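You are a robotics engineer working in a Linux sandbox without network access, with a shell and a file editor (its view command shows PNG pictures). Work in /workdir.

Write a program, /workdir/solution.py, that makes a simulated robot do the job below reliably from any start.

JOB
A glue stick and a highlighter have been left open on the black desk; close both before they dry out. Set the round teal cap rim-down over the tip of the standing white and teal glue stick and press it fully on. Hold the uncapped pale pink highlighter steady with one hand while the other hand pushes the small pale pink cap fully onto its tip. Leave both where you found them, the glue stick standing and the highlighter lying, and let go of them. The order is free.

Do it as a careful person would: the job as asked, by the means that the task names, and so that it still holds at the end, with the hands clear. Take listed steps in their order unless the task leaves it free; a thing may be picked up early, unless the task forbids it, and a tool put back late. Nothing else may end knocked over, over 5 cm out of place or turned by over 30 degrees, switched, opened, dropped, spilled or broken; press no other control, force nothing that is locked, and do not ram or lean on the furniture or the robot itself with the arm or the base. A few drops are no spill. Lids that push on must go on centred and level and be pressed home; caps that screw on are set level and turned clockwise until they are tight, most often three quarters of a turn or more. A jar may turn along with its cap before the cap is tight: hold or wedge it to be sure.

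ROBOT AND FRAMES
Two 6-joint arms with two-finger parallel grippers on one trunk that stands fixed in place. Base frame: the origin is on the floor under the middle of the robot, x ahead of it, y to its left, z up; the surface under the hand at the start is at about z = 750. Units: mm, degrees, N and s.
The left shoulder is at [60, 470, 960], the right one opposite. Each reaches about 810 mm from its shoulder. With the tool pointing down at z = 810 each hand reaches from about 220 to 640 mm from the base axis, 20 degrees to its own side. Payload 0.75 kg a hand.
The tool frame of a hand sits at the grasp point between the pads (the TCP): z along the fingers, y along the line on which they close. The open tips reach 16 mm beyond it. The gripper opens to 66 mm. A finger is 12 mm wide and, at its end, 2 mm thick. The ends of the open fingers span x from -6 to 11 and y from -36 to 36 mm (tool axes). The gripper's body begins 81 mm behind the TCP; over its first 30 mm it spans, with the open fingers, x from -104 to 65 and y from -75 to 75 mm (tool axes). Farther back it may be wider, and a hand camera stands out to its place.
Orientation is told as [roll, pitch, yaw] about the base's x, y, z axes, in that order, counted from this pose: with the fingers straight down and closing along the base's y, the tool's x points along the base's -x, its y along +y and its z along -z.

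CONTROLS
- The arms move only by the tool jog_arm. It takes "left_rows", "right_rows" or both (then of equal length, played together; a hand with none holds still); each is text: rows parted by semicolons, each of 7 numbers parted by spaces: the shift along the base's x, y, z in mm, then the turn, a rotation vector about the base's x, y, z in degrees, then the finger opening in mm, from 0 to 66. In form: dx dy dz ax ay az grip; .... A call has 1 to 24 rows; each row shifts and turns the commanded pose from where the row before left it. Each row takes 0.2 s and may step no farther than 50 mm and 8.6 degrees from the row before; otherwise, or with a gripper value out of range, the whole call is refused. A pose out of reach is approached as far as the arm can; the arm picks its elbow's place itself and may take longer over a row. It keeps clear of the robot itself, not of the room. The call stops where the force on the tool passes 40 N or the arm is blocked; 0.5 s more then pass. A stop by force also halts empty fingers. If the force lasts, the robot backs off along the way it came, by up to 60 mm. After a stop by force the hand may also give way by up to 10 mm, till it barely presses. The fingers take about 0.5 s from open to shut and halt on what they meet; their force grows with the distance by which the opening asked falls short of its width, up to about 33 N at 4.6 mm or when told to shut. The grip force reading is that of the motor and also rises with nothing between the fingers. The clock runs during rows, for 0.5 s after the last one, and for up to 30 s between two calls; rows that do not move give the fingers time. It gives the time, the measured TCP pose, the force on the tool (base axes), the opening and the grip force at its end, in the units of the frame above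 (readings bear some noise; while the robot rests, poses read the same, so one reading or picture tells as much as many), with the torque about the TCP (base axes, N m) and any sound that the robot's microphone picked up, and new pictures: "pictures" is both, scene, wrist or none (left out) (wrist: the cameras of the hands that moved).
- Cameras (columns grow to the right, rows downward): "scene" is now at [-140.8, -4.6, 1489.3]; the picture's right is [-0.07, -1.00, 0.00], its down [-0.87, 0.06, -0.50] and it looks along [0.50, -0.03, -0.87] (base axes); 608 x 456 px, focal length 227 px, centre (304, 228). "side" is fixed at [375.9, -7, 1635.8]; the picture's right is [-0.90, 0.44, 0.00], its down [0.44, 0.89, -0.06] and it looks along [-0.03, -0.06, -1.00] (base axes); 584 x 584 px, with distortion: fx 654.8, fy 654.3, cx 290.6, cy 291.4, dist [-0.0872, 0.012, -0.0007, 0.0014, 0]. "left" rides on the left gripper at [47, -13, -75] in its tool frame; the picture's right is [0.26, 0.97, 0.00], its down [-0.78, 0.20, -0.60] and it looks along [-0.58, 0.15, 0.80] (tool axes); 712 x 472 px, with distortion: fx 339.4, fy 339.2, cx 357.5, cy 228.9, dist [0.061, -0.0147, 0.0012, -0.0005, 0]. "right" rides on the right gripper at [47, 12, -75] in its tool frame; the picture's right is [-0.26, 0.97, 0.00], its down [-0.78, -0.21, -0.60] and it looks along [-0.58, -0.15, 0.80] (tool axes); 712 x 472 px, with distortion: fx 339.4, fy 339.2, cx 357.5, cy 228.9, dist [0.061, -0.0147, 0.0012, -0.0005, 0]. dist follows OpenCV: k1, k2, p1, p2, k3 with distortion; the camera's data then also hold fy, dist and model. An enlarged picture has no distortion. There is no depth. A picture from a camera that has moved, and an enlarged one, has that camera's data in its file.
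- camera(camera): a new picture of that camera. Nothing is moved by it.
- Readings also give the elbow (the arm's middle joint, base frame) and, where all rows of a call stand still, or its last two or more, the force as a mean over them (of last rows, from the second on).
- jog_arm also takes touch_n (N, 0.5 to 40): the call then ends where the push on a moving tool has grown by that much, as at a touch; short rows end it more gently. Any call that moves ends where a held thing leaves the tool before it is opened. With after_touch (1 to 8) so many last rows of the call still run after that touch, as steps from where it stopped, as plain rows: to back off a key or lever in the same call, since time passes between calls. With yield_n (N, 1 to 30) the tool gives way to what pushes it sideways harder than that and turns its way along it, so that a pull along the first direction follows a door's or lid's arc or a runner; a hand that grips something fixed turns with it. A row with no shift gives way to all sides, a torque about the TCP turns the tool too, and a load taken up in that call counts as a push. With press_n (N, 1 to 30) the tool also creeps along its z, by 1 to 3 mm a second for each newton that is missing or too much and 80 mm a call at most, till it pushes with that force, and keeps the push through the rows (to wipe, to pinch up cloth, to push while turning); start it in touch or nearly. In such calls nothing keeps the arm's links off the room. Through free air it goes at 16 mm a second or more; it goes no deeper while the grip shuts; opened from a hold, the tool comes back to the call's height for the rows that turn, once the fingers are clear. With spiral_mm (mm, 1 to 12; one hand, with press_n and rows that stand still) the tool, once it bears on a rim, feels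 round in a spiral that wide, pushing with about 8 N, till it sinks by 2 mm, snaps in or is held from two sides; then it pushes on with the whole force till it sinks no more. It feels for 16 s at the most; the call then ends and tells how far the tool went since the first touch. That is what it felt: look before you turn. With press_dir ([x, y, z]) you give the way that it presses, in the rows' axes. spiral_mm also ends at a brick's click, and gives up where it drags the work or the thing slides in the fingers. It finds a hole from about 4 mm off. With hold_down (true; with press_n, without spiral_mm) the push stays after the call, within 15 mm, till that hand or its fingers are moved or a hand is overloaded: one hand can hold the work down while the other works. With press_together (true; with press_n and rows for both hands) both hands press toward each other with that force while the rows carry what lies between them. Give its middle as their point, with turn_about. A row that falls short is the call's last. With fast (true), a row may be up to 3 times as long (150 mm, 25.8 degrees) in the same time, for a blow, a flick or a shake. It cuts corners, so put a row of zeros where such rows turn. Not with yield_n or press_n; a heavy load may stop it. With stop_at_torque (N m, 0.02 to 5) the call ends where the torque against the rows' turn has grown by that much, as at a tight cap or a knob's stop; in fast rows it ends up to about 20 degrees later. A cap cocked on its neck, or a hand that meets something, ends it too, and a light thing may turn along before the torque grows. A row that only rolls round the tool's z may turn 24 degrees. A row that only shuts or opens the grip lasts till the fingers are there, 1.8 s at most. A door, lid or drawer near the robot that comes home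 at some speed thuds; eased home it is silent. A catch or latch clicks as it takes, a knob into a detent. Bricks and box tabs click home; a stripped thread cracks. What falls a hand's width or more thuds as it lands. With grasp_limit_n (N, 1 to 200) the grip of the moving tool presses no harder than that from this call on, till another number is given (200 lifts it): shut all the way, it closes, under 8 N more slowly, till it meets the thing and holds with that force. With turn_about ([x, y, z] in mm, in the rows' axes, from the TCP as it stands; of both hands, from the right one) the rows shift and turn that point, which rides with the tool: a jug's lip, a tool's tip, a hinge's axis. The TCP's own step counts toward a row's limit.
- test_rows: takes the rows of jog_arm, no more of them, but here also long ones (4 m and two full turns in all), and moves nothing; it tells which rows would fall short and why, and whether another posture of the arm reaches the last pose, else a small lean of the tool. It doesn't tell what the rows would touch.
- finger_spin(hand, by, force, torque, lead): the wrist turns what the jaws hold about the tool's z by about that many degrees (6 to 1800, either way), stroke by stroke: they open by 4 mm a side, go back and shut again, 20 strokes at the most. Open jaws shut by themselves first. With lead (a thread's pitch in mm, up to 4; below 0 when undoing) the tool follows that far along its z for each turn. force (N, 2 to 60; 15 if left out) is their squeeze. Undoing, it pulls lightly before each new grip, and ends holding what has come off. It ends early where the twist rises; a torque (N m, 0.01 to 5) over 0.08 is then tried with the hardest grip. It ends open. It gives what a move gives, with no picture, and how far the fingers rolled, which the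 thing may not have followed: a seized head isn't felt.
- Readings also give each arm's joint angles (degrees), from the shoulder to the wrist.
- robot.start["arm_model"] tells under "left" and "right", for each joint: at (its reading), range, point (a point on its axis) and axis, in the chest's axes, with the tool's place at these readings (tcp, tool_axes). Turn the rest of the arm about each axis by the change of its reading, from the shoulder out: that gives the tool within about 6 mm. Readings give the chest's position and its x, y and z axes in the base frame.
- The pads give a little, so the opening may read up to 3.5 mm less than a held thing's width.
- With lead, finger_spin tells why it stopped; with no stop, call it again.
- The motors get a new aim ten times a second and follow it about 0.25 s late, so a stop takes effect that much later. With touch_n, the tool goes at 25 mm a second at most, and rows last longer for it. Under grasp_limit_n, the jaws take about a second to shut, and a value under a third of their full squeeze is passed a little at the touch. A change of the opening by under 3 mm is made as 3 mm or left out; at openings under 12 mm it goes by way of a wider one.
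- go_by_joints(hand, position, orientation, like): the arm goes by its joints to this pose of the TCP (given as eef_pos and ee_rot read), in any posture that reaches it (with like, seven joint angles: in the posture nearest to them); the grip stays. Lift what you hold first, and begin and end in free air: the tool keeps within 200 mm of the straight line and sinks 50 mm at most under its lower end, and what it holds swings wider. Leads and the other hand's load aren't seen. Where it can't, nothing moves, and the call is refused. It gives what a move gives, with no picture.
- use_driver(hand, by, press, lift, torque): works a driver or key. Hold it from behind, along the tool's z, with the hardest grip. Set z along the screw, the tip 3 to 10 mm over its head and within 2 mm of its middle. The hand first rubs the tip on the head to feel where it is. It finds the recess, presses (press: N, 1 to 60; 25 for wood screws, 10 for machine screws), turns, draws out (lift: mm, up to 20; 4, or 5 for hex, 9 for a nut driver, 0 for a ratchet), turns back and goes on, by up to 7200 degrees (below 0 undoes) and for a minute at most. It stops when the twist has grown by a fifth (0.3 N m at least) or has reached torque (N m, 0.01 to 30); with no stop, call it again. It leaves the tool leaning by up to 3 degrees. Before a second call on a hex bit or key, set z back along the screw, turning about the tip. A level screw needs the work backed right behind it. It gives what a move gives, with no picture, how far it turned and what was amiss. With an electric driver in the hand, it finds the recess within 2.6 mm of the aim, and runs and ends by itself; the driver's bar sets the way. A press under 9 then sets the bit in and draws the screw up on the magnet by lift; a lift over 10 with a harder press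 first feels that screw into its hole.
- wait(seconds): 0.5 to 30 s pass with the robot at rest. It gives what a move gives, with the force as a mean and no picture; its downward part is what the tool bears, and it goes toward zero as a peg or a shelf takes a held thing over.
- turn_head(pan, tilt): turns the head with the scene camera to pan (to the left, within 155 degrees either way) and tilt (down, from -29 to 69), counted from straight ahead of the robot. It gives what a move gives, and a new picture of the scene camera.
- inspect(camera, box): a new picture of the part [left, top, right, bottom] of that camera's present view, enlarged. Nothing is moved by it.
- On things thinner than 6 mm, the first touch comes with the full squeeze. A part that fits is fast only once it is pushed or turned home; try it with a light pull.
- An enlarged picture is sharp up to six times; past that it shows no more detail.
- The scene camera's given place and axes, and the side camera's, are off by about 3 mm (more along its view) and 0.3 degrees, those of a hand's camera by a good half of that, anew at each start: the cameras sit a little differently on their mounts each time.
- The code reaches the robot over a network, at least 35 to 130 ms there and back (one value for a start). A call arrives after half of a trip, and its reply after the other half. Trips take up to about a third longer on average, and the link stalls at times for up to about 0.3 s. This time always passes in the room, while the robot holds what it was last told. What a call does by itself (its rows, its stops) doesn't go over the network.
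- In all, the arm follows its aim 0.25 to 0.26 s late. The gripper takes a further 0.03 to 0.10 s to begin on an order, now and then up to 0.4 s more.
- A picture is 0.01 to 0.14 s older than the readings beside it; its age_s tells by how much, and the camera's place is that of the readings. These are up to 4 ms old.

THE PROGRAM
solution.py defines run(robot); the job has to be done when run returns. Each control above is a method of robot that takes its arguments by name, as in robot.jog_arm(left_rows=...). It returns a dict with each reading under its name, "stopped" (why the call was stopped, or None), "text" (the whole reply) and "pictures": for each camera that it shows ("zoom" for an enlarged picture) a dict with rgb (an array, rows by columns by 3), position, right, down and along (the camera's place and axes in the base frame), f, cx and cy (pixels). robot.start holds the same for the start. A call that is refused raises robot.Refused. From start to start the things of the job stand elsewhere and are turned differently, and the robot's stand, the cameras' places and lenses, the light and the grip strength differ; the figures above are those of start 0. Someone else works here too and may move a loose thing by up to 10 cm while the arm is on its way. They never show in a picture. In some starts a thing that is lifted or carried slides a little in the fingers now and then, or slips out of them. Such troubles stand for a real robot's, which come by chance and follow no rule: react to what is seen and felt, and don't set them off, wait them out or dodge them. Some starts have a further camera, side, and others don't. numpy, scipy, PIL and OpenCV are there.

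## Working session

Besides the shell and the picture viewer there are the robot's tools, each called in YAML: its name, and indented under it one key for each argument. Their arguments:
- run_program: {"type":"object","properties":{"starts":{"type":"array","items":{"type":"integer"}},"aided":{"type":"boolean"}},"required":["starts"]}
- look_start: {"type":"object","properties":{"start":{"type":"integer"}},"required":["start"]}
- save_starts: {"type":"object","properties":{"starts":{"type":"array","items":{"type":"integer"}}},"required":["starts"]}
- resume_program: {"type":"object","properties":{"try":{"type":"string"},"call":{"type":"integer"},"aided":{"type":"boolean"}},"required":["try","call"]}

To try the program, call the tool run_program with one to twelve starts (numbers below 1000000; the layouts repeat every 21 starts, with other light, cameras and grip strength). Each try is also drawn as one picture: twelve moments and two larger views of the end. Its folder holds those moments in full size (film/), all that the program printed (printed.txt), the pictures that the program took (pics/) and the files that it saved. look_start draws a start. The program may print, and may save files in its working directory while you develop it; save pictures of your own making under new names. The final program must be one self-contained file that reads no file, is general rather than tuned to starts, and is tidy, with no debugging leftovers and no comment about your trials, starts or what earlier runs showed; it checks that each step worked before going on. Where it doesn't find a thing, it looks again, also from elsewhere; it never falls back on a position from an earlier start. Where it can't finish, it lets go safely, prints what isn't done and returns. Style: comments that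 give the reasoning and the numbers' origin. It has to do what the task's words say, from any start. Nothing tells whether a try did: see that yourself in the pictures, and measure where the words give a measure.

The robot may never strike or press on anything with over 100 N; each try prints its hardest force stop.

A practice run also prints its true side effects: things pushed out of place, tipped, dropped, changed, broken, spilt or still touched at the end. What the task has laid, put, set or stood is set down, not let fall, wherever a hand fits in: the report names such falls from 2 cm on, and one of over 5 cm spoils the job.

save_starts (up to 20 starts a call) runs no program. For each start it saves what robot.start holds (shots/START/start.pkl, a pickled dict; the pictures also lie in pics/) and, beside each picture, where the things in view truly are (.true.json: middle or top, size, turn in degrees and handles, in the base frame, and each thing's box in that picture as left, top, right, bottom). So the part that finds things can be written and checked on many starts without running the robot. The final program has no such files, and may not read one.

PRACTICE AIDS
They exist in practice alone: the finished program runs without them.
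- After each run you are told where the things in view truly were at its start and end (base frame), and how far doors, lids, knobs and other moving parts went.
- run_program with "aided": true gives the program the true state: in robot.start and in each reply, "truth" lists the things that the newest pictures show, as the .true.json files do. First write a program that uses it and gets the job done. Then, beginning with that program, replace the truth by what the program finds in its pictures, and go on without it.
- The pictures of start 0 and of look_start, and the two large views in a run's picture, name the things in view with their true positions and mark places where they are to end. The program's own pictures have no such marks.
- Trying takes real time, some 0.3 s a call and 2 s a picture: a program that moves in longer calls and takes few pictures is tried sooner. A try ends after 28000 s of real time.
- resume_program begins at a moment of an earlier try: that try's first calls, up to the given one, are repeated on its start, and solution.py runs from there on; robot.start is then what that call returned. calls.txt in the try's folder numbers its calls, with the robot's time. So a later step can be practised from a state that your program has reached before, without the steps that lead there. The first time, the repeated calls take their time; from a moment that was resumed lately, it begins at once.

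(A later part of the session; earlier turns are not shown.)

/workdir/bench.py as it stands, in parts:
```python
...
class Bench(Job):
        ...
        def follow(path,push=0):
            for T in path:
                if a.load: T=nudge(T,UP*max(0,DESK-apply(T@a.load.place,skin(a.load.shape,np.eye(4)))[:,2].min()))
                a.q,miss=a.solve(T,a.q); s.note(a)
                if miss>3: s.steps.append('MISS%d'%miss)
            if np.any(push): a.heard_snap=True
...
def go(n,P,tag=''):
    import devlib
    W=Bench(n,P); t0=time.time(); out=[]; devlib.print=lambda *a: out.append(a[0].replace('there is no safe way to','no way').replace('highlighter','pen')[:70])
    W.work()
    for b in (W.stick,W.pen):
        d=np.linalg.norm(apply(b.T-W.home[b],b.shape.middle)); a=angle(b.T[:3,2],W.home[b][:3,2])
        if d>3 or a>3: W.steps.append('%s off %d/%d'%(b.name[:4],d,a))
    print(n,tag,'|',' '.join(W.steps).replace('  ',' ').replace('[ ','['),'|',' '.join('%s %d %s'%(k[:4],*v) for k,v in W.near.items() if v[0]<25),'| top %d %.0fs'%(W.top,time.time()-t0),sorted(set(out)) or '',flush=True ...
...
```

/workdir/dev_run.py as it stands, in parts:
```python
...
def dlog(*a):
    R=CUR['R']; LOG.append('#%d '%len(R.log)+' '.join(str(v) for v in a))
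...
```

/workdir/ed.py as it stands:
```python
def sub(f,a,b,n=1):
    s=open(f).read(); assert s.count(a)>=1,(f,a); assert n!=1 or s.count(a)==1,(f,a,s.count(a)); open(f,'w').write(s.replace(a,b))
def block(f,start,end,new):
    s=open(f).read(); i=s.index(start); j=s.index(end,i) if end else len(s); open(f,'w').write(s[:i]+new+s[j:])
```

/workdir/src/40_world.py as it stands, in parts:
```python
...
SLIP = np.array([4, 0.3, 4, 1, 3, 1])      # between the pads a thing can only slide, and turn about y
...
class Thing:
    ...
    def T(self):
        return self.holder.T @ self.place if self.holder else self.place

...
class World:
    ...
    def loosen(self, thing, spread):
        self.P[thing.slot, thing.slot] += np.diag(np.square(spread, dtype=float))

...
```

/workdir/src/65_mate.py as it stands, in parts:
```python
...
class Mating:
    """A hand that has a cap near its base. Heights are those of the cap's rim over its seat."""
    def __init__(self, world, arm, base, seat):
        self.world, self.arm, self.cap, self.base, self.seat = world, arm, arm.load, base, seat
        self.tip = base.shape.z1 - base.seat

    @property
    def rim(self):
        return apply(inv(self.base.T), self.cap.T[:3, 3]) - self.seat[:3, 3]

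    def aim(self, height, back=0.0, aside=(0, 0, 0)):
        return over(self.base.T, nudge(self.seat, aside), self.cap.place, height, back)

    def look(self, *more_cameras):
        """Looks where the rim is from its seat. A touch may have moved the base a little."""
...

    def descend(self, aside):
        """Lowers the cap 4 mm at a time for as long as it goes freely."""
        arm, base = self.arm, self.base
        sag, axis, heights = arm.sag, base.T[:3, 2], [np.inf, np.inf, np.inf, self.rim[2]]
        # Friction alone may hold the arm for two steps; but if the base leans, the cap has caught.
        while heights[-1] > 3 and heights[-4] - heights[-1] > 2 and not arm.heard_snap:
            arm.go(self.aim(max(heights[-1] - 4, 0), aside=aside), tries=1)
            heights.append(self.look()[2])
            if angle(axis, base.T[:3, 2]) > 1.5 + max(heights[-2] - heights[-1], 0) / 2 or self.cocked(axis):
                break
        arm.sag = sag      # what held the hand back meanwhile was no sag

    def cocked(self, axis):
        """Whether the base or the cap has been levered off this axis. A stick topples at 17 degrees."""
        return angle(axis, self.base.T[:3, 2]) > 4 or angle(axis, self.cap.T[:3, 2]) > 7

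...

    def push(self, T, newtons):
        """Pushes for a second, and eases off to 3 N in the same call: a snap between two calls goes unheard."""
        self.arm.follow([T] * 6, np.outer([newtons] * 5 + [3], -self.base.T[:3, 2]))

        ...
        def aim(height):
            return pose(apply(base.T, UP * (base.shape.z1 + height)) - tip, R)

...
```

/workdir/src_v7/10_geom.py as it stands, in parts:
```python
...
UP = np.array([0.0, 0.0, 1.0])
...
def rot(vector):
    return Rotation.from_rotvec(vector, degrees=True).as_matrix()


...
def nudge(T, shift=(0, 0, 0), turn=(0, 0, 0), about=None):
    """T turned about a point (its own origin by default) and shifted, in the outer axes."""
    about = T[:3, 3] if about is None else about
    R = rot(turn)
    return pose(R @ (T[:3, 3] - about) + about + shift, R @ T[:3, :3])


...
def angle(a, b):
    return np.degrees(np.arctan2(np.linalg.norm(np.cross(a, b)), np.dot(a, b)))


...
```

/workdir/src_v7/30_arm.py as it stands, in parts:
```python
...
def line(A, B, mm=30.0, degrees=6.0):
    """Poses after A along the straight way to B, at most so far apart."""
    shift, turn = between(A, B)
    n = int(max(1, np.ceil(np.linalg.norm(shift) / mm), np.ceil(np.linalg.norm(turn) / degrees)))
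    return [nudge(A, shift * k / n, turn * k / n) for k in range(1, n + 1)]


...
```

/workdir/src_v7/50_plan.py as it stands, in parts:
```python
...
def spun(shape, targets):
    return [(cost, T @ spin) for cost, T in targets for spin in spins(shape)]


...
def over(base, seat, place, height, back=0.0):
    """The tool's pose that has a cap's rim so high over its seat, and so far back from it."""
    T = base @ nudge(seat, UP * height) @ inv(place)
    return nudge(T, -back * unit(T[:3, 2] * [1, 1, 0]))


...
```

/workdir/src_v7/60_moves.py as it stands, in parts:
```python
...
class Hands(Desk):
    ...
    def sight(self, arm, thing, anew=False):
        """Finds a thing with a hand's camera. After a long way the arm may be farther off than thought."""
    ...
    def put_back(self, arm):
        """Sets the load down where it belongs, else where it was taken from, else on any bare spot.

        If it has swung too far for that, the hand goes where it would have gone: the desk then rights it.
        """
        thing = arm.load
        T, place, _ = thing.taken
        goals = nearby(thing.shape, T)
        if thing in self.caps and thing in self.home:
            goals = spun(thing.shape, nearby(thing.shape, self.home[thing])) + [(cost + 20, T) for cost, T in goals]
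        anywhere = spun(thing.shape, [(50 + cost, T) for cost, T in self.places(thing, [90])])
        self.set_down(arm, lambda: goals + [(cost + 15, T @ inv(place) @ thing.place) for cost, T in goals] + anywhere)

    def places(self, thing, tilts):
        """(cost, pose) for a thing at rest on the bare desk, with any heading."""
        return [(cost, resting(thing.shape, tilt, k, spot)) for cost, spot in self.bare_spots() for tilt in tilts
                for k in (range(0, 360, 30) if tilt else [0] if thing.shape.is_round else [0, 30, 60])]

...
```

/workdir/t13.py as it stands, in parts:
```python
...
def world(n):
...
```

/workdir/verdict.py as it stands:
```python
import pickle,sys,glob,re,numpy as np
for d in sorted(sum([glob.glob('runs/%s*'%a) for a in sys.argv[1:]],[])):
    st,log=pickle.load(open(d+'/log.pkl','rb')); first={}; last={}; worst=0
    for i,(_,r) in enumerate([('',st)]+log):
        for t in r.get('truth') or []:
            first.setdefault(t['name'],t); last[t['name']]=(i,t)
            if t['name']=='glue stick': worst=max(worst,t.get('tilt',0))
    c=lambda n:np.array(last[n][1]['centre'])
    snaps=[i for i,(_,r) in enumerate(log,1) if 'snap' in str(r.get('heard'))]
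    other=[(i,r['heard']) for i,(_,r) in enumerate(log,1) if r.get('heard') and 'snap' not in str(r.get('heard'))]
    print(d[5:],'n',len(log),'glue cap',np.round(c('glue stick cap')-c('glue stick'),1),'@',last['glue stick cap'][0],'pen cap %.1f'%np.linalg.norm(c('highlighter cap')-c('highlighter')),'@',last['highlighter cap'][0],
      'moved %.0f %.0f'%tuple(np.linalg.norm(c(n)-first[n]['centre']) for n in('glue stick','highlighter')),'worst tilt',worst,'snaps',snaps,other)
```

```bash
cd /workdir && cat > e1.py <<'E'
from ed import *
block('src/65_mate.py','''    def descend(self''','''    def push(self''','''    def cocked(self):
        """Whether the cap has caught and levers its base or itself over. The stick topples at 17 degrees."""
        if self.rim[2] > self.tip + 2:      # they do not touch
            self.axis = self.base.T[:3, 2]
            return False
        return angle(self.axis, self.base.T[:3, 2]) > 4 or angle(self.axis, self.cap.T[:3, 2]) > 7

    def descend(self, aside):
        """Lowers the cap 4 mm at a time for as long as it goes freely."""
        arm, base = self.arm, self.base
        sag, axis, heights = arm.sag, base.T[:3, 2], [np.inf, np.inf, np.inf, self.rim[2]]
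        # Friction alone may hold the arm for two steps; but if the base leans, the cap has caught.
        while heights[-1] > 3 and heights[-4] - heights[-1] > 2 and not (arm.heard_snap or self.cocked()):
            arm.go(self.aim(max(heights[-1] - 4, 0), aside=aside), tries=1)
            heights.append(self.look()[2])
            if angle(axis, base.T[:3, 2]) > 1.5 + max(heights[-2] - heights[-1], 0) / 2:
                break
        arm.sag = sag      # what held the hand back meanwhile was no sag

    def feel_on(self):
        """Lowers the cap in small steps to its seat. Where it catches, it is lifted and aimed anew."""
        arm, base = self.arm, self.base
        for height, back in ((25, 75), (18, 25)):      # from aside the cap does not yet hide the tip
            self.world.loosen(self.cap, SLIP / 5)
            arm.go(self.aim(self.tip + height, back), 3, 15)
            self.world.sight(arm, base, back > 50)
        height, arm.heard_snap = self.tip + 5, False
        for peck in range(25):
            # The fit is some 0.7 mm wide. If the cap keeps catching, the pictures are off by more
            # than that: try round about, in a widening spiral.
            aside = rot(UP * 137 * peck) @ [0.35 * np.sqrt(max(0, peck - 5)), 0, 0]
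            for _ in range(4):
                arm.go(self.aim(height + 4, aside=aside), 0.7, 8, tries=2)
                at = self.look(*[base.holder.hand] if base.holder else [])
                if self.cocked() or np.linalg.norm((at - aside)[:2]) < 1:
                    break
            self.descend(aside)
            height = self.rim[2]
            if height <= 3 or arm.heard_snap:
                return True
            if self.cocked():      # to follow the base now would push it over: draw the cap right off
                arm.follow(line(arm.T, nudge(arm.T, (self.tip + 14 - height) * self.axis), 6))
                self.world.loosen(base, [2, 2, 1, 4, 4, 1])
                self.world.loosen(self.cap, SLIP / 2)
                self.look()
                height = self.tip + 5
            else:
                arm.follow([nudge(arm.T, 5 * base.T[:3, 2])])
        return False

''')
sub('src/65_mate.py','''        self.tip = base.shape.z1 - base.seat
''','''        self.tip, self.axis = base.shape.z1 - base.seat, base.T[:3, 2]
''')
sub('src/60_moves.py','''        anywhere = spun(thing.shape, [(50 + cost, T) for cost, T in self.places(thing, [90])])
''','''        anywhere = [(50 + cost, T) for cost, T in self.places(thing, [90])]
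        if thing is not self.pen:
            anywhere += [(8 + cost, T) for cost, T in self.places(thing, [0])] if thing not in self.caps else []
        anywhere = spun(thing.shape, anywhere)
''')
E
sed -i '/^sub(.src\/60_moves/,$d' e1.py; python3 e1.py; ./build.sh dev_run.py; cat >> dev_run.py <<'E'
_cocked=Mating.cocked
def dev_cocked(s):
    v=_cocked(s)
    if v: dlog('COCKED',s.base.name,'%.1f %.1f'%(angle(s.axis,s.base.T[:3,2]),angle(s.axis,s.cap.T[:3,2])),s.rim)
    return v
Mating.cocked=dev_cocked
E
./build.sh dev_run.py; (OMP_NUM_THREADS=1 nohup python3 bench.py tl 0 2 4 6 8 10 12 14 16 18 20 1 3 5 7 9 11 13 15 17 19 > my/tl_base.txt 2>&1 &)
```

```text
1682 solution.py
1688 solution.py
```

run_program:
  starts: [61,59,48,49]
  aided: true

```text
start 61: the program ran to its end; ended at 216 s after 222 calls; force stops 0; side effects: none; picture: runs/035_start61/film.png
truly, at the start (base frame, mm): glue stick middle [445.0, 59.0, 791.0], turned -36.0 degrees; highlighter middle [364.0, -116.0, 756.0], turned -45.0 degrees; glue stick cap middle [523.0, 42.0, 767.0], turned -135.0 degrees; highlighter cap middle [417.0, -106.0, 768.0], turned -135.0 degrees; bead bracelet middle [556.0, -236.0, 755.0], turned -135.0 degrees; review notepad middle [478.0, -340.0, 752.0], turned -134.0 degrees; flower ruler middle [548.0, -302.0, 751.0], turned -134.0 degrees; reading sticker middle [610.0, -194.0, 750.0], turned -135.0 degrees; chilli sticker sheet middle [402.0, -430.0, 750.0], its own corners [[381.0, -324.0, 750.0], [295.0, -413.0, 751.0], [424.0, -537.0, 750.0], [510.0, -448.0, 750.0]], 100% lying open; bouquet sticker middle [608.0, -277.0, 750.0], turned -135.0 degrees; blossom note pack middle [662.0, -140.0, 751.0], turned -135.0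 degrees
truly, at the end (base frame, mm): glue stick middle [442.0, 59.0, 791.0], turned -34.0 degrees; highlighter middle [365.0, -117.0, 756.0], turned -45.0 degrees; chilli sticker sheet middle [402.0, -430.0, 750.0], its own corners [[381.0, -324.0, 750.0], [295.0, -413.0, 751.0], [424.0, -537.0, 750.0], [510.0, -448.0, 750.0]], 100% lying open; tube cap middle [387.0, -492.0, 764.0], turned 42.0 degrees; eye patch sachet middle [307.0, -498.0, 754.0], turned -130.0 degrees; review notepad middle [478.0, -340.0, 752.0], turned -134.0 degrees; hand cream tube middle [424.0, -534.0, 760.0], turned 42.0 degrees; glue stick cap middle [442.0, 59.0, 830.0], turned -167.0 degrees; flower ruler middle [548.0, -302.0, 751.0], turned -134.0 degrees; face mask sachet middle [251.0, -568.0, 751.0], turned -133.0 degrees; cushion sticker middle [547.0, -422.0, 750.0], turned -135.0 degrees; bead bracelet middle [556.0, -236.0, 755.0], turned -135.0 degrees; lip mask sachet middle [394.0, -584.0, 752.0], turned -134.0 degrees; dark rose sticker middle [576.0, -384.0, 750.0], turned -135.0 degrees; highlighter cap middle [415.0, -67.0, 756.0], turned 135.0 degrees; index tab pack middle [522.0, -556.0, 751.0], turned -136.0 degrees
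truly, parts that move: tweezer arm turns from 0 (shut) to 3 (open) degrees: -0 at the start, -0 to -0 on the way, -0 at the end
real 327s cpu 48s

start 59: the program ran to its end; ended at 393 s after 432 calls; force stops 0; side effects: none; picture: runs/035_start59/film.png
truly, at the start (base frame, mm): glue stick middle [358.0, 13.0, 791.0], turned 108.0 degrees; highlighter middle [329.0, -81.0, 756.0], turned -45.0 degrees; glue stick cap middle [488.0, 78.0, 767.0], turned -135.0 degrees; highlighter cap middle [382.0, -71.0, 768.0], turned -135.0 degrees; review notepad middle [443.0, -305.0, 752.0], turned -134.0 degrees; blossom note pack middle [626.0, -105.0, 751.0], turned -135.0 degrees; bead bracelet middle [520.0, -200.0, 755.0], turned -135.0 degrees; torn sticker middle [684.0, -16.0, 750.0], turned -123.0 degrees; flower ruler middle [513.0, -266.0, 751.0], turned -134.0 degrees; chilli sticker sheet middle [367.0, -395.0, 750.0], its own corners [[345.0, -289.0, 750.0], [260.0, -377.0, 751.0], [389.0, -502.0, 750.0], [474.0, -413.0, 750.0]], 100% lying open; reading sticker middle [574.0, -158.0, 750.0], turned -135.0 degrees
truly, at the end (base frame, mm): glue stick middle [360.0, 10.0, 791.0], turned 110.0 degrees; highlighter middle [331.0, -76.0, 756.0], turned -45.0 degrees; chilli sticker sheet middle [367.0, -395.0, 750.0], its own corners [[345.0, -289.0, 750.0], [260.0, -377.0, 751.0], [389.0, -502.0, 750.0], [474.0, -413.0, 750.0]], 100% lying open; tube cap middle [351.0, -457.0, 764.0], turned 42.0 degrees; eye patch sachet middle [272.0, -463.0, 754.0], turned -130.0 degrees; review notepad middle [443.0, -305.0, 752.0], turned -134.0 degrees; hand cream tube middle [388.0, -499.0, 760.0], turned 42.0 degrees; cushion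 sticker middle [511.0, -387.0, 750.0], turned -135.0 degrees; flower ruler middle [513.0, -266.0, 751.0], turned -134.0 degrees; face mask sachet middle [216.0, -533.0, 751.0], turned -133.0 degrees; lip mask sachet middle [359.0, -549.0, 752.0], turned -134.0 degrees; dark rose sticker middle [540.0, -349.0, 750.0], turned -135.0 degrees; bead bracelet middle [520.0, -200.0, 755.0], turned -135.0 degrees; index tab pack middle [487.0, -520.0, 751.0], turned -136.0 degrees; tweezer arm middle [538.0, -443.0, 754.0], turned to -0.0 degrees (shut 0.0, open 3.0); tweezers middle [539.0, -449.0, 751.0], turned -42.0 degrees
truly, parts that move: tweezer arm turns from 0 (shut) to 3 (open) degrees: -0 at the start, -0 to -0 on the way, -0 at the end; ink pad lid turns from 0 (shut) to 180 (open) degrees: 180 at the start, 180 to 180 on the way, 180 at the end
real 689s cpu 120s

start 48: the program ran to its end; ended at 288 s after 257 calls; force stops 0; side effects: none; picture: runs/035_start48/film.png
truly, at the start (base frame, mm): glue stick middle [324.0, -20.0, 791.0], turned -61.0 degrees; highlighter middle [294.0, -116.0, 756.0], turned -45.0 degrees; highlighter cap middle [347.0, -106.0, 768.0], turned -135.0 degrees; glue stick cap middle [453.0, 43.0, 767.0], turned -135.0 degrees; bead bracelet middle [485.0, -236.0, 755.0], turned -135.0 degrees; review notepad middle [408.0, -340.0, 752.0], turned -134.0 degrees; flower ruler middle [477.0, -302.0, 751.0], turned -134.0 degrees; reading sticker middle [539.0, -193.0, 750.0], turned -135.0 degrees; bouquet sticker middle [537.0, -277.0, 750.0], turned -135.0 degrees; blossom note pack middle [591.0, -140.0, 751.0], turned -135.0 degrees; library card sticker middle [577.0, -238.0, 750.0],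 turned -135.0 degrees; chilli sticker sheet middle [332.0, -430.0, 750.0], its own corners [[310.0, -324.0, 750.0], [225.0, -413.0, 751.0], [354.0, -537.0, 750.0], [439.0, -448.0, 750.0]], 100% lying open; dark rose sticker middle [505.0, -384.0, 750.0], turned -135.0 degrees; coffee sticker middle [634.0, -181.0, 751.0], turned -135.0 degrees; cushion sticker middle [476.0, -422.0, 750.0], turned -135.0 degrees; potion sticker middle [632.0, -256.0, 750.0], turned -135.0 degrees
truly, at the end (base frame, mm): glue stick middle [324.0, -20.0, 791.0], turned -61.0 degrees; highlighter middle [295.0, -114.0, 756.0], turned -45.0 degrees; review notepad middle [408.0, -340.0, 752.0], turned -134.0 degrees; chilli sticker sheet middle [332.0, -430.0, 750.0], its own corners [[310.0, -324.0, 750.0], [225.0, -413.0, 751.0], [354.0, -537.0, 750.0], [439.0, -448.0, 750.0]], 100% lying open; tube cap middle [316.0, -492.0, 764.0], turned 42.0 degrees; flower ruler middle [477.0, -302.0, 751.0], turned -134.0 degrees; eye patch sachet middle [237.0, -498.0, 754.0], turned -130.0 degrees; cushion sticker middle [476.0, -422.0, 750.0], turned -135.0 degrees; hand cream tube middle [353.0, -534.0, 760.0], turned 42.0 degrees; bead bracelet middle [485.0, -236.0, 755.0], turned -135.0 degrees; dark rose sticker middle [505.0, -384.0, 750.0], turned -135.0 degrees; bouquet sticker middle [537.0, -277.0, 750.0], turned -135.0 degrees; tweezer arm middle [503.0, -479.0, 754.0], turned to -0.0 degrees (shut 0.0, open 3.0); glue stick cap middle [324.0, -20.0, 830.0], turned -149.0 degrees; tweezers middle [504.0, -484.0, 751.0], turned -42.0 degrees; lip mask sachet middle [323.0, -584.0, 752.0], turned -134.0 degrees
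truly, parts that move: tweezer arm turns from 0 (shut) to 3 (open) degrees: -0 at the start, -0 to -0 on the way, -0 at the end; ink pad lid turns from 0 (shut) to 180 (open) degrees: 180 at the start, 180 to 180 on the way, 180 at the end
real 459s cpu 86s

start 49: the program ran to its end; ended at 241 s after 255 calls; force stops 0; side effects: none; picture: runs/035_start49/film.png
truly, at the start (base frame, mm): glue stick middle [396.0, -3.0, 791.0], turned -84.0 degrees; highlighter middle [258.0, -81.0, 756.0], turned -45.0 degrees; glue stick cap middle [417.0, 78.0, 767.0], turned -135.0 degrees; highlighter cap middle [311.0, -71.0, 768.0], turned -135.0 degrees; bead bracelet middle [450.0, -200.0, 755.0], turned -135.0 degrees; review notepad middle [372.0, -305.0, 752.0], turned -134.0 degrees; flower ruler middle [442.0, -266.0, 751.0], turned -134.0 degrees; reading sticker middle [504.0, -158.0, 750.0], turned -135.0 degrees; bouquet sticker middle [502.0, -242.0, 750.0], turned -135.0 degrees; library card sticker middle [542.0, -203.0, 750.0], turned -135.0 degrees; chilli sticker sheet middle [296.0, -395.0, 750.0], its own corners [[275.0, -289.0, 750.0], [189.0, -377.0, 751.0], [318.0, -502.0, 750.0], [404.0, -413.0, 750.0]], 100% lying open; blossom note pack middle [556.0, -105.0, 751.0], turned -135.0 degrees; dark rose sticker middle [470.0, -349.0, 750.0], turned -135.0 degrees; cushion sticker middle [441.0, -387.0, 750.0], turned -135.0 degrees; tube cap middle [281.0, -457.0, 764.0], turned 42.0 degrees; coffee sticker middle [599.0, -146.0, 751.0], turned -135.0 degrees
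truly, at the end (base frame, mm): glue stick middle [396.0, -3.0, 791.0], turned -85.0 degrees; highlighter middle [262.0, -76.0, 756.0], turned -45.0 degrees; chilli sticker sheet middle [296.0, -395.0, 750.0], its own corners [[275.0, -289.0, 750.0], [189.0, -377.0, 751.0], [318.0, -502.0, 750.0], [404.0, -413.0, 750.0]], 100% lying open; review notepad middle [372.0, -305.0, 752.0], turned -134.0 degrees; tube cap middle [281.0, -457.0, 764.0], turned 42.0 degrees; hand cream tube middle [317.0, -499.0, 760.0], turned 42.0 degrees; cushion sticker middle [441.0, -387.0, 750.0], turned -135.0 degrees; flower ruler middle [442.0, -266.0, 751.0], turned -134.0 degrees; eye patch sachet middle [201.0, -463.0, 754.0], turned -130.0 degrees; dark rose sticker middle [470.0, -349.0, 750.0], turned -135.0 degrees; bead bracelet middle [450.0, -200.0, 755.0], turned -135.0 degrees; tweezer arm middle [468.0, -443.0, 754.0], turned to -0.0 degrees (shut 0.0, open 3.0); tweezers middle [469.0, -449.0, 751.0], turned -42.0 degrees; rose bookmark middle [459.0, -469.0, 751.0], its own corners [[415.0, -401.0, 751.0], [387.0, -431.0, 750.0], [503.0, -537.0, 750.0], [530.0, -506.0, 750.0]], 100% lying open; index tab pack middle [416.0, -520.0, 751.0], turned -136.0 degrees; lip mask sachet middle [288.0, -549.0, 752.0], turned -134.0 degrees
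truly, parts that move: tweezer arm turns from 0 (shut) to 3 (open) degrees: -0 at the start, -0 to -0 on the way, -0 at the end; ink pad lid turns from 0 (shut) to 180 (open) degrees: 180 at the start, 180 to 180 on the way, 180 at the end
real 376s cpu 55s
```

```bash
cd /workdir && python3 verdict.py 035 && grep -c COCKED runs/035*/dev.txt; grep -h "COCKED\|PRINT" runs/035*/dev.txt | head -40; for s in 59 48 49 61; do echo == $s; grep "^#[0-9]* >" runs/035_start$s/dev.txt | grep -v "travel\|watch" | tr '\n' ' ' | cut -c1-900; echo; done; cat my/tl_base.txt | cut -c1-220
```

```text
035_start48 n 257 glue cap [ 0.  0. 39.] @ 257 pen cap 71.4 @ 252 moved 0 2 worst tilt 1 snaps [74, 225] []
035_start49 n 255 glue cap [ 0.  0. 39.] @ 250 pen cap 71.4 @ 250 moved 0 6 worst tilt 4 snaps [113, 222] []
035_start59 n 432 glue cap [ 0.  0. 39.] @ 427 pen cap 71.4 @ 427 moved 4 5 worst tilt 5 snaps [161, 399] []
035_start61 n 222 glue cap [ 0.  0. 39.] @ 222 pen cap 70.7 @ 222 moved 3 1 worst tilt 2 snaps [88, 193] []
runs/035_start48/dev.txt:0
runs/035_start49/dev.txt:0
runs/035_start59/dev.txt:0
runs/035_start61/dev.txt:0
== 59
#4 > survey #11 > close_glue #11 > pick left teal cap #36 > cap_on left glue stick #36 > bring left #155 > press #162 > let_go left #167 > survey #173 > close_highlighter #173 > move right pink cap #173 > pick right pink cap #193 > bring right #199 > lower right #209 > let_go right #214 > survey #220 > close_highlighter #220 > pick left pink cap #248 > stand_by left #252 > pick right highlighter #270 > bring right #278 > lower right #286 > cap_on left highlighter #286 > bring left #397 > press #400 > let_go left #405 > put_back right #405 > bring right #412 > lower right #423 > let_go right #428 > survey 

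== 48
#4 > survey #11 > close_glue #11 > pick left teal cap #33 > cap_on left glue stick #33 > bring left #66 > press #75 > let_go left #80 > survey #86 > close_highlighter #86 > move right pink cap #86 > pick right pink cap #110 > bring right #117 > lower right #125 > let_go right #130 > survey #136 > close_highlighter #136 > pick left pink cap #158 > stand_by left #161 > pick right highlighter #181 > bring right #189 > lower right #196 > cap_on left highlighter #196 > bring left #223 > press #226 > let_go left #231 > put_back right #231 > bring right #238 > lower right #249 > let_go right #253 > survey 

== 49
#4 > survey #11 > close_glue #11 > pick left teal cap #30 > cap_on left glue stick #30 > bring left #107 > press #114 > let_go left #119 > survey #125 > close_highlighter #125 > pick left pink cap #151 > stand_by left #154 > pick right highlighter #171 > bring right #179 > lower right #188 > cap_on left highlighter #188 > bring left #220 > press #223 > let_go left #228 > put_back right #228 > bring right #236 > lower right #246 > let_go right #251 > survey 

== 61
#4 > survey #11 > close_glue #11 > pick left teal cap #35 > cap_on left glue stick #35 > bring left #82 > press #89 > let_go left #96 > survey #102 > close_highlighter #102 > pick left pink cap #124 > stand_by left #127 > pick right highlighter #148 > bring right #156 > lower right #163 > cap_on left highlighter #163 > bring left #191 > press #194 > let_go left #199 > put_back right #199 > bring right #206 > lower right #214 > let_go right #218 > survey 

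0 [514  -8] h308 | l:pink@41 wait[644 91 820] r:high@98 on[435 -50] e80 | high 16 pick pink 15 let_go | top 195 289s ['Beginning anew: no way take the teal cap.', 'Not done: the glue stick is not closed.']
2 [489  43] h242 | r:teal@60 on[569 -66] e96 l:pink@41 wait[644 91 820] r:high@98 on[470 -50] e74 | pink 11 pick high 16 pick teal 21 let_go | top 195 80s 
4 [544  11] h4 | l:pink@33 wait[575 160 820] r:high@98 on[470 -15] e71 | glue 10 pick pink 15 let_go high 19 pick | top 179 280s ['Beginning anew: no way take the teal cap.', 'Not done: the glue stick is not closed.']
6 [435  56] h183 | l:teal@60 on[324 -20] e121 r:pink@30 l:pink@25 wait[505 160 820] r:high@98 on[470 55] e72 | glue 19 pick teal 21 let_go high 13 pick pink 15 let_go | top 259 38s 
8 [468  33] h304 | l:teal@105 l:teal@60 on[436 -18] e107 r:pink@30 l:pink@33 wait[610 125 820] r:high@98 on[400 -50] e73 | glue 15 pick teal 21 let_go high 14 pick pink 15 let_go | top 195 102s 
10 [509  91] h141 | l:teal@75 l:teal@60 on[392 38] e126 l:pink@33 wait[575 160 820] r:high@98 on[470 20] e80 | teal 21 let_go glue 22 pick high 18 pick pink 15 let_go | top 215 71s 
12 [522  77] h291 | l:teal@120 l:teal@60 on[391 69] e131 l:pink@25 wait[541 195 820] r:high@98 on[400 -15] e71 | teal 21 let_go high 18 travel pink 15 let_go | top 215 63s 
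14 [508  43] h130 | l:teal@60 l:teal@60 on[388 -27] e114 r:pink@45 l:pink@41 wait[574 91 820] r:high@98 on[400 -85] e75 | teal 21 let_go glue 20 lower high 15 pick pink 15 let_go | top 195 96s 
16 [506  63] h325 | l:teal@105 l:teal@60 on[380 45] e129 l:pink@25 wait[541 195 820] r:high@98 on[435 20] e75 | glue 11 pick teal 21 let_go high 16 travel pink 15 let_go | top 215 70s 
18 [480  52] h156 | l:teal@75 l:teal@60 on[375 19] e124 l:pink@33 wait[575 160 820] r:high@98 on[435 -15] e78 | glue 17 pick teal 21 let_go high 19 pick pink 15 let_go | top 195 69s 
20 [529  54] h167 | l:teal@75 l:teal@60 on[439 67] e124 l:pink@41 wait[609 126 820] r:high@98 on[470 20] e90 | glue 13 pick teal 21 let_go pink 15 let_go high 18 pick | top 235 76s 
1 [496 126] h46 | l:teal@75 r:teal@50 on[454 -29] e69 l:pink@33 wait[610 125 820] r:high@98 on[400 -50] e73 | teal 21 let_go glue 12 pick high 18 pick pink 15 let_go | top 195 90s 
3 [444  -1] h220 | r:teal@75 r:teal@60 on[465 -105] e120 l:pink@41 wait[609 56 820] r:high@98 on[400 -85] e75 | pink 15 let_go high 17 pick teal 21 let_go | top 195 77s 
```

```bash
cd /workdir && awk -F'[# ]' '$2>=40 && $2<=160' runs/035_start59/dev.txt | grep "RIM\| go " | sed 's/  */ /g' | sed -E 's/ go \[[^]]*\] err \[[^]]*\]//; s/gap [0-9.]*//' | cut -c1-100 | paste - - | column -t -s$'\t' | cut -c1-170
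```

```text
bash: column: command not found
```

```bash
cd /workdir && awk -F'[# ]' '$2>=290 && $2<=400' runs/035_start59/dev.txt | grep "RIM\| go " | sed 's/  */ /g' | sed -E 's/ go \[[^]]*\] err \[[^]]*\]//; s/gap [0-9.]*//' | cut -c1-100 | paste - - | column -t -s$'\t' | cut -c1-170; grep swung runs/035_start59/dev.txt | awk -F'[# ]' '($2>=36 && $2<=45)||($2>=270 && $2<=295)'
```

```text
#38   l swung [325.5  72.7 948.6] q [ 55.3  11.  101.6   1.9  41.9  -5.4] off [ 0.4 -0.7  1.2  0.3 -1.6 -0.3] t 37.1
#275   r swung [ 428.1  -19.6 1073.2] q [ 51.1  16.8 111.2  -0.5 -48.    0.8] off [-0.3  1.  -0.8  0.6  0.8 -0.8] t 259.2
#288   l swung [382.8  28.2 995.8] q [ 58.6  15.5  91.1 -25.   37.7  35.3] off [ 0.4 -0.6  1.4  0.2 -2.3 -0.4] t 271.9bash: column: command not found
```

```bash
cd /workdir && cat > mate.sh <<'E'
#!/bin/bash
awk -F'[# ]' -v a=$2 -v b=$3 '$2>=a && $2<=b' runs/$1/dev.txt | grep "RIM\| go \|COCK\|!!" | sed 's/  */ /g; s/\[ /[/g' | sed -E 's/ [lr] go \[[^]]*\] err \[[^]]*\]//; s/gap [0-9.]*//; s/ tilt.*//; s/F \[[^ ]* [^ ]* ([^]]*)\]/Fz \1/; s/  */ /g' | tr '\n' '|' | fold -w 4000; echo
E
chmod +x mate.sh; ./mate.sh 035_start59 40 160; echo; ./mate.sh 035_start59 290 400
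```

```text
#43 Fz 6.4 |#44 Fz 1. |#45 Fz -4.5 |#47 Fz -0.1 rim [-13.9 22.4 36.3] |#49 Fz 0. rim [-1.6 -0.3 26.7] |#50 Fz -5.5 rim [0.6 0.2 27.1] |#51 l RIM [0.7 0.2 27.2]|#52 Fz 4. rim [2.7 -1.5 27.3] |#53 l RIM [2.4 -1.6 27.1]|#54 Fz 4.9 rim [-1.1 -0.5 24.3] |#55 l RIM [-1.1 -0.3 24.1]|#56 Fz 3.1 rim [-1.6 1.1 20. ] |#57 l RIM [-1.6 1.1 20.2]|#58 Fz 10.2 rim [1. -0.9 20.3] |#59 l RIM [-0.1 0.1 19.2]|#60 Fz 8.8 rim [2.7 -2.9 19.5] |#61 l RIM [1. -1.7 17.7]|#62 Fz 10.9 rim [2.9 -0.7 17.5] |#63 l RIM [1.8 -0.9 17.9]|#64 Fz 10.9 rim [1.5 -2.2 17.8] |#65 l RIM [1. -1.9 18.4]|#66 Fz -8.2 rim [1.8 -2.2 20.1] |#67 Fz -8. rim [1.7 -0.7 21.1] |#68 Fz -7.8 rim [0.1 -0.8 21.5] |#69 l RIM [2.7 -2.5 23.7]|#70 Fz -3.5 rim [1.1 -1.9 24.6] |#71 Fz -4. rim [-0.5 -0.9 23.6] |#72 l RIM [0.4 -0.8 24.1]|#73 Fz 4.6 rim [-1.6 -2.4 23.4] |#74 l RIM [-1.4 -2.6 23.1]|#75 Fz 6.7 rim [-0.3 -0.2 20.4] |#76 l RIM [-0.5 -0.5 20.2]|#77 Fz 11.6 rim [0.4 -2.1 20.1] |#78 l RIM [0.2 -1.6 19.7]|#79 Fz 8.7 rim [0.8 -1.1 19.6] |#80 l RIM [0.6 -1.2 19.6]|#81 Fz 10.1 rim [0.7 -0.5 19.6] |#82 l RIM [0.4 -1. 19.7]|#83 Fz -8.5 rim [-0.5 -0.1 22. ] |#84 Fz -5.4 rim [0.1 -0.3 24.2] |#85 l RIM [0.6 -0.2 24.6]|#86 Fz 4.7 rim [0.5 0.9 22.2] |#87 l RIM [0.7 1.2 22. ]|#88 Fz 4.6 rim [0.1 0.8 20.2] |#89 l RIM [0.4 1. 20.2]|#90 Fz 7.2 rim [0.4 -1.1 20. ] |#91 l RIM [0.4 -0.3 19.6]|#92 Fz 8. rim [-0. -2.9 19.8] |#93 l RIM [0.1 -1.4 19.1]|#94 Fz 11.1 rim [-0. -1.9 19. ] |#95 l RIM [0.4 -1.1 19.1]|#96 Fz -7.1 rim [1.1 -0.1 23.7] |#97 Fz -0.9 rim [0.4 2.6 24.4] |#98 Fz 1.8 rim [0.2 -1. 26.7] |#99 l RIM [0.3 -2.6 28.1]|#100 Fz 2.2 rim [0.7 -1.7 23.9] |#101 Fz 1.8 rim [0.5 -0.5 23.1] |#102 l RIM [0.1 -1.1 23.1]|#103 Fz -1.9 rim [-0.7 0.3 22.3] |#104 Fz -6. rim [0.1 -1.1 22.7] |#105 l RIM [-0.1 -1.3 22.7]|#106 Fz -4.5 rim [-0.5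 -1.2 23.9] |#107 Fz -5.2 rim [0.4 1.5 23.4] |#108 l RIM [0.4 1.2 23.3]|#109 Fz 5.6 rim [-1.2 0. 20.2] |#110 l RIM [-1.5 -0.2 20.1]|#111 Fz 7. rim [-1.5 0. 20.1] |#112 l RIM [-1.5 -0.1 20.1]|#113 Fz 12.1 rim [1.9 -1.4 20.5] |#114 l RIM [0.5 -0.9 19.5]|#115 Fz 11.4 rim [1.7 -1.6 19.5] |#116 l RIM [0.8 -1.5 19.4]|#117 Fz -9.1 rim [-0.5 -0.6 20.2] |#118 Fz -8.1 rim [-1.5 -0. 22.9] |#119 Fz -7.3 rim [0.9 -0.5 24.8] |#120 l RIM [2.5 -0.9 26.2]|#121 Fz -4.1 rim [-1.1 -2.7 25.4] |#122 Fz -1.4 rim [0.3 -0.6 24.7] |#123 l RIM [0.3 -0.5 24.5]|#124 Fz 5.8 rim [-2. -1.1 22.2] |#125 l RIM [-1.8 -1.2 22.3]|#126 Fz 6.6 rim [-0.8 -1.3 20.5] |#127 l RIM [-1.2 -1.1 19.9]|#128 Fz 9.2 rim [0.6 -2.2 20.3] |#129 l RIM [-0.3 -1.8 19.9]|#130 Fz 11.5 rim [1.2 -1.4 20. ] |#131 l RIM [0.4 -1.3 19.7]|#132 Fz 12.1 rim [1.1 -1.5 19.2] |#133 l RIM [0.4 -1.5 19. ]|#134 Fz -9.2 rim [2.3 1.1 19.9] |#135 Fz -4.8 rim [1.1 -0.2 22.7] |#136 Fz -5.7 rim [-0.2 -0.4 23.2] |#137 l RIM [0.9 -0.9 24.6]|#138 Fz -4.8 rim [-1.7 -0.4 23.5] |#139 Fz -3.9 rim [-0.6 0.7 23.2] |#140 l RIM [0.5 1.2 23.3]|#141 Fz 1.7 rim [-1. -2. 24.7] |#142 Fz 1.5 rim [-0.3 -0.8 24.4] |#143 l RIM [-0.1 -0.8 24.2]|#144 Fz 5.5 rim [-0.8 -1.4 22.6] |#145 l RIM [-0.6 -1.4 22.5]|#146 Fz 6. rim [-0.2 0.4 19.1] |#147 l RIM [-0.1 0.2 19.1]|#148 Fz 5.4 rim [-0.2 -0.5 14.6] |#149 l RIM [-0.1 -0.4 14.7]|#150 Fz 6.3 rim [-0.7 -0.1 10.2] |#151 l RIM [-0.6 -0.2 10.3]|#152 Fz 6.1 rim [0.8 0.4 6.8] |#153 l RIM [0.6 0.4 6.6]|#154 Fz 5.7 rim [-0. -0.2 1.9] |#155 l RIM [0.1 -0.2 1.7]|#156 l RIM [0.2 -0.2 1.6]|#157 Fz 6.5 rim [0.1 0.4 1.3] push [-0. 0. -5.]|#158 l RIM [0. 0.4 1.3]|#159 Fz 6.1 rim [-0.6 0.9 1.6] push [-0. 0. -9.]|#160 l RIM [-0.4 0.6 1.7]|

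#291 Fz 6.5 |#293 Fz -1.6 rim [2.9 30.8 31.3] |#294 Fz 0.1 rim [-0.5 24. 37.9] |#296 Fz -1.5 rim [0.1 -1.7 29.1] |#297 Fz -2.6 rim [-1.3 -2.9 30.1] |#298 l RIM [-1.9 -0.8 31.9]|#299 r RIM [-1.9 0.1 32.1]|#300 Fz -1.4 rim [1.3 1.2 30.6] |#301 Fz -1.2 rim [-0.5 0.8 31.8] |#302 l RIM [-0.7 0.7 32. ]|#303 r RIM [-0.7 0.5 31.9]|#304 Fz 6. rim [-0. -1.5 30.1] |#305 l RIM [0.1 -1.6 30.3]|#306 Fz 5.5 rim [-1.3 -0.5 27.3] |#307 l RIM [-1.2 -0.6 27.3]|#308 Fz 5.9 rim [-2. 0.5 22.9] |#309 l RIM [-1.8 0.7 22.6]|#310 Fz 5.8 rim [0.7 0.1 18.2] |#311 l RIM [0.9 -0. 18.4]|#312 Fz 5.9 rim [0.6 -0.7 13. ] |#313 l RIM [0.5 -0.6 13.2]|#314 Fz 6.4 rim [-0.2 1.6 5.1] |#315 l RIM [0.2 1.1 6.8]|#316 Fz 6. rim [-0.3 -0.1 3.4] |#317 l RIM [-0. -0.5 4.5]|#318 Fz 4.5 rim [0.1 -0.7 4.5] |#319 l RIM [0.1 -0.3 4.3]|#320 Fz 6.9 rim [0.2 -0.9 4.1] |#321 l RIM [0. -0.5 4.2]|#322 Fz 12.5 rim [-0.1 -2.3 4.3] |#323 l RIM [-0.1 -0.7 4.3]|#324 Fz -8.2 rim [-0.2 -1.1 8. ] |#325 Fz -7. rim [0.6 0.7 7. ] |#326 Fz -7.2 rim [0.6 0.7 7.3] |#327 l RIM [0.4 0.2 7.1]|#328 r RIM [0.6 -0.5 6.4]|#329 Fz 1.8 rim [-0.8 -2.5 8.4] |#330 l RIM [-0.8 -2. 8.2]|#331 Fz -0.9 rim [0.2 0.2 3.8] |#332 l RIM [0.4 -0.2 4.4]|#333 Fz 7.2 rim [0.3 -0.4 3.9] |#334 l RIM [-0.1 -0.6 4. ]|#335 Fz 9.9 rim [-0.7 -1.5 3.9] |#336 l RIM [-0.3 -0.9 3.8]|#337 Fz 7. rim [-0.1 -0.1 3.8] |#338 l RIM [-0.1 -0.7 3.9]|#339 Fz -8.1 rim [0.4 -0.6 5.3] |#340 Fz -5.4 rim [-0.1 -0.6 5.8] |#341 Fz -2.7 rim [-1.2 -1.7 8.8] |#342 l RIM [-1.2 -1.4 6.5]|#343 r RIM [-1.2 -1.5 6.5]|#344 Fz -4. rim [-0.3 -0.9 8.9] |#345 Fz -3.4 rim [-1.4 -0.4 9. ] |#346 l RIM [-1.7 -0.6 8.8]|#347 r RIM [-1.6 -0.7 8.8]|#348 Fz -4.7 rim [0.7 2. 5.7] |#349 Fz -4. rim [1.5 1.8 5.8] |#350 l RIM [1.5 1. 5.9]|#351 r RIM [1.5 1. 5.9]|#352 Fz -4.4 rim [-0.4 0.1 9.5] |#353 Fz 0.9 rim [-0.8 -0.8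 11.1] |#354 l RIM [-0.7 -0.9 10.9]|#355 r RIM [-0.7 -0.6 11. ]|#356 Fz 2.9 rim [-0. 0. 10.3] |#357 l RIM [0.2 -0.1 10.4]|#358 Fz 2.3 rim [1.2 1.2 7.2] |#359 l RIM [1. 1.1 6.9]|#360 Fz 5.9 rim [-0.2 -0.3 3.4] |#361 l RIM [-0.1 -0.6 5. ]|#362 Fz 6. rim [-0.3 -0.4 3.1] |#363 l RIM [-0.2 -0.5 3.3]|#364 Fz 7.5 rim [-0. -0.6 3.2] |#365 l RIM [-0. -0.7 3.8]|#366 Fz 10.7 rim [-0. -1.1 3.6] |#367 l RIM [-0.1 -0.7 3.7]|#368 Fz -7.9 rim [0.1 1.5 7.8] |#369 Fz -0.2 rim [-0. 3. 7.5] |#370 Fz 0. rim [-0.3 1.1 9.8] |#371 l RIM [-0.4 -0.5 7.7]|#372 r RIM [-0.4 -0.8 7.6]|#373 Fz 7. rim [-1.2 -2.5 6.3] |#374 l RIM [-1.1 -1.7 6.1]|#375 Fz 5.3 rim [0. -0.2 1.6] |#376 l RIM [0.2 -0.4 3.5]|#377 Fz 3. rim [0.1 -0.8 3.2] |#378 l RIM [0.2 -0.7 3.9]|#379 Fz 8.9 rim [0.4 -1.8 4. ] |#380 l RIM [0.2 -0.8 3.9]|#381 Fz 7.1 rim [-0.1 -1.7 3.8] |#382 l RIM [-0. -1.1 3.7]|#383 Fz -7.6 rim [0.3 -3. 8.5] |#384 Fz -5.5 rim [1.3 -1.7 8. ] |#385 Fz -3.1 rim [-1.2 -0.9 8.2] |#386 l RIM [-1.6 0.2 6.4]|#387 r RIM [-1.5 -0. 6.3]|#388 Fz -2. rim [0.1 -0.7 4.5] |#389 Fz -6.3 rim [-0.9 -0.2 7.3] |#390 l RIM [-0.9 -0.3 7. ]|#391 r RIM [-1. -0. 7.2]|#392 Fz 2.3 rim [-0.6 0.2 5.6] |#393 l RIM [-0.3 -0. 5.4]|#394 Fz 3.5 rim [0.1 0. 5.2] |#395 l RIM [0.1 -0.2 5.1]|#396 Fz 2.4 rim [-0.2 0.3 1.4] |#397 l RIM [-0.1 0.1 2. ]|#398 l RIM [-0.1 -0.1 2.5]|#399 !! snap None|#399 Fz 8.4 rim [-0.1 0.7 1.3] push [-0.2 -0.1 -5. ]|#400 Fz 6.7 rim [-0.1 0.1 1.3] |
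```

```bash
cd /workdir && grep -H "PRINT" runs/02[0-9]*/dev.txt runs/03[0-5]*/dev.txt | sed 's/runs\///; s/\/dev.txt//' | grep -v "no safe way" | cut -c1-140 | head -60; cat my/tl_base.txt | cut -c1-220 | tail -9
```

```text
021_start3:#278 PRINT Beginning anew: the right arm cannot get there (it found no way there; nothing moved).
021_start7:#203 PRINT Beginning anew: the right arm cannot get there (it found no way there; nothing moved).
021_start7:#284 PRINT Beginning anew: the right arm cannot get there (it found no way there; nothing moved).
021_start7:#366 PRINT Beginning anew: the right arm cannot get there (it found no way there; nothing moved).
021_start7:#442 PRINT Beginning anew: the highlighter slipped out of the right hand.
021_start7:#507 PRINT Beginning anew: the right arm cannot get there (it found no way there; nothing moved).
021_start7:#581 PRINT Beginning anew: the right arm cannot get there (it found no way there; nothing moved).
021_start7:#621 PRINT Not done: the highlighter is not closed.
021_start8:#201 PRINT Not done: the highlighter is not closed.
021_start9:#224 PRINT Beginning anew: the right arm cannot get there (it found no way there; nothing moved).
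021_start9:#294 PRINT Beginning anew: the right arm cannot get there (it found no way there; nothing moved).
021_start9:#366 PRINT Beginning anew: the right arm cannot get there (it found no way there; nothing moved).
021_start9:#449 PRINT Beginning anew: the highlighter slipped out of the right hand.
021_start9:#509 PRINT Beginning anew: the right arm cannot get there (it found no way there; nothing moved).
021_start9:#588 PRINT Beginning anew: the right arm cannot get there (it found no way there; nothing moved).
021_start9:#625 PRINT Not done: the highlighter is not closed.
022_start7:#112 PRINT Beginning anew: the pink cap has been moved.
022_start7:#131 PRINT Beginning anew: the pink cap has been moved.
022_start7:#152 PRINT Beginning anew: the pink cap has been moved.
022_start7:#171 PRINT Beginning anew: the pink cap has been moved.
022_start7:#192 PRINT Beginning anew: the pink cap has been moved.
022_start7:#214 PRINT Beginning anew: the pink cap has been moved.
022_start7:#235 PRINT Beginning anew: the pink cap has been moved.
022_start7:#257 PRINT Beginning anew: the pink cap has been moved.
022_start7:#264 PRINT Not done: the highlighter is not closed.
022_start8:#104 PRINT Beginning anew: the pink cap is not where it was.
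022_start8:#230 PRINT Beginning anew: the highlighter is not where it was.
022_start8:#240 PRINT While letting go: the glue stick has been moved.
022_start9:#96 PRINT Beginning anew: the pink cap has been moved.
022_start9:#116 PRINT Beginning anew: the pink cap has been moved.
024_start16:#32 PRINT Beginning anew: the teal cap slipped out of the left hand.
024_start16:#76 PRINT Beginning anew: the teal cap slipped out of the left hand.
024_start16:#190 PRINT Beginning anew: the glue stick is not where it was.
024_start16:#268 PRINT Beginning anew: the glue stick is not where it was.
024_start16:#327 PRINT Beginning anew: the left arm was stopped: stopped in row 1 (left hand): the force on the tool passed its limit at 40 
024_start16:#383 PRINT Beginning anew: the glue stick is not where it was.
024_start16:#457 PRINT Beginning anew: the glue stick is not where it was.
024_start16:#522 PRINT Beginning anew: the pink cap slipped out of the left hand.
024_start16:#571 PRINT Beginning anew: the right hand missed the pink cap.
024_start16:#615 PRINT Beginning anew: the pink cap is not where it was.
024_start16:#659 PRINT Beginning anew: the pink cap is not where it was.
024_start16:#722 PRINT Beginning anew: the right hand missed the pink cap.
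024_start16:#777 PRINT Beginning anew: the pink cap slipped out of the left hand.
024_start16:#957 PRINT Not done: the glue stick is not closed.
024_start16:#957 PRINT Not done: the highlighter is not closed.
024_start17:#42 PRINT Beginning anew: the teal cap slipped out of the left hand.
024_start17:#88 PRINT Beginning anew: the teal cap slipped out of the left hand.
024_start17:#148 PRINT Beginning anew: the glue stick is not where it was.
024_start17:#224 PRINT Beginning anew: the glue stick is not where it was.
024_start17:#298 PRINT Beginning anew: the glue stick is not where it was.
024_start17:#379 PRINT Beginning anew: the glue stick is not where it was.
024_start17:#455 PRINT Beginning anew: the glue stick is not where it was.
024_start17:#531 PRINT Beginning anew: the glue stick is not where it was.
024_start17:#598 PRINT Beginning anew: the pink cap slipped out of the right hand.
024_start17:#655 PRINT Beginning anew: the pink cap slipped out of the right hand.
024_start17:#918 PRINT Beginning anew: the highlighter is not where it was.
024_start17:#1073 PRINT Beginning anew: the highlighter is not where it was.
024_start17:#1229 PRINT Beginning anew: the highlighter is not where it was.
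024_start17:#1381 PRINT Beginning anew: the highlighter is not where it was.
024_start17:#1454 PRINT Not done: the glue stick is not closed.
10 [509  91] h141 | l:teal@75 l:teal@60 on[392 38] e126 l:pink@33 wait[575 160 820] r:high@98 on[470 20] e80 | teal 21 let_go glue 22 pick high 18 pick pink 15 let_go | top 215 71s 
12 [522  77] h291 | l:teal@120 l:teal@60 on[391 69] e131 l:pink@25 wait[541 195 820] r:high@98 on[400 -15] e71 | teal 21 let_go high 18 travel pink 15 let_go | top 215 63s 
14 [508  43] h130 | l:teal@60 l:teal@60 on[388 -27] e114 r:pink@45 l:pink@41 wait[574 91 820] r:high@98 on[400 -85] e75 | teal 21 let_go glue 20 lower high 15 pick pink 15 let_go | top 195 96s 
16 [506  63] h325 | l:teal@105 l:teal@60 on[380 45] e129 l:pink@25 wait[541 195 820] r:high@98 on[435 20] e75 | glue 11 pick teal 21 let_go high 16 travel pink 15 let_go | top 215 70s 
18 [480  52] h156 | l:teal@75 l:teal@60 on[375 19] e124 l:pink@33 wait[575 160 820] r:high@98 on[435 -15] e78 | glue 17 pick teal 21 let_go high 19 pick pink 15 let_go | top 195 69s 
20 [529  54] h167 | l:teal@75 l:teal@60 on[439 67] e124 l:pink@41 wait[609 126 820] r:high@98 on[470 20] e90 | glue 13 pick teal 21 let_go pink 15 let_go high 18 pick | top 235 76s 
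1 [496 126] h46 | l:teal@75 r:teal@50 on[454 -29] e69 l:pink@33 wait[610 125 820] r:high@98 on[400 -50] e73 | teal 21 let_go glue 12 pick high 18 pick pink 15 let_go | top 195 90s 
3 [444  -1] h220 | r:teal@75 r:teal@60 on[465 -105] e120 l:pink@41 wait[609 56 820] r:high@98 on[400 -85] e75 | pink 15 let_go high 17 pick teal 21 let_go | top 195 77s 
5 [495 145] h272 | l:teal@90 l:teal@60 on[469  8] e107 l:pink@25 wait[576 160 820] r:high@98 on[400 -15] e71 | teal 21 let_go high 19 travel pink 15 let_go | top 195 77s 
```

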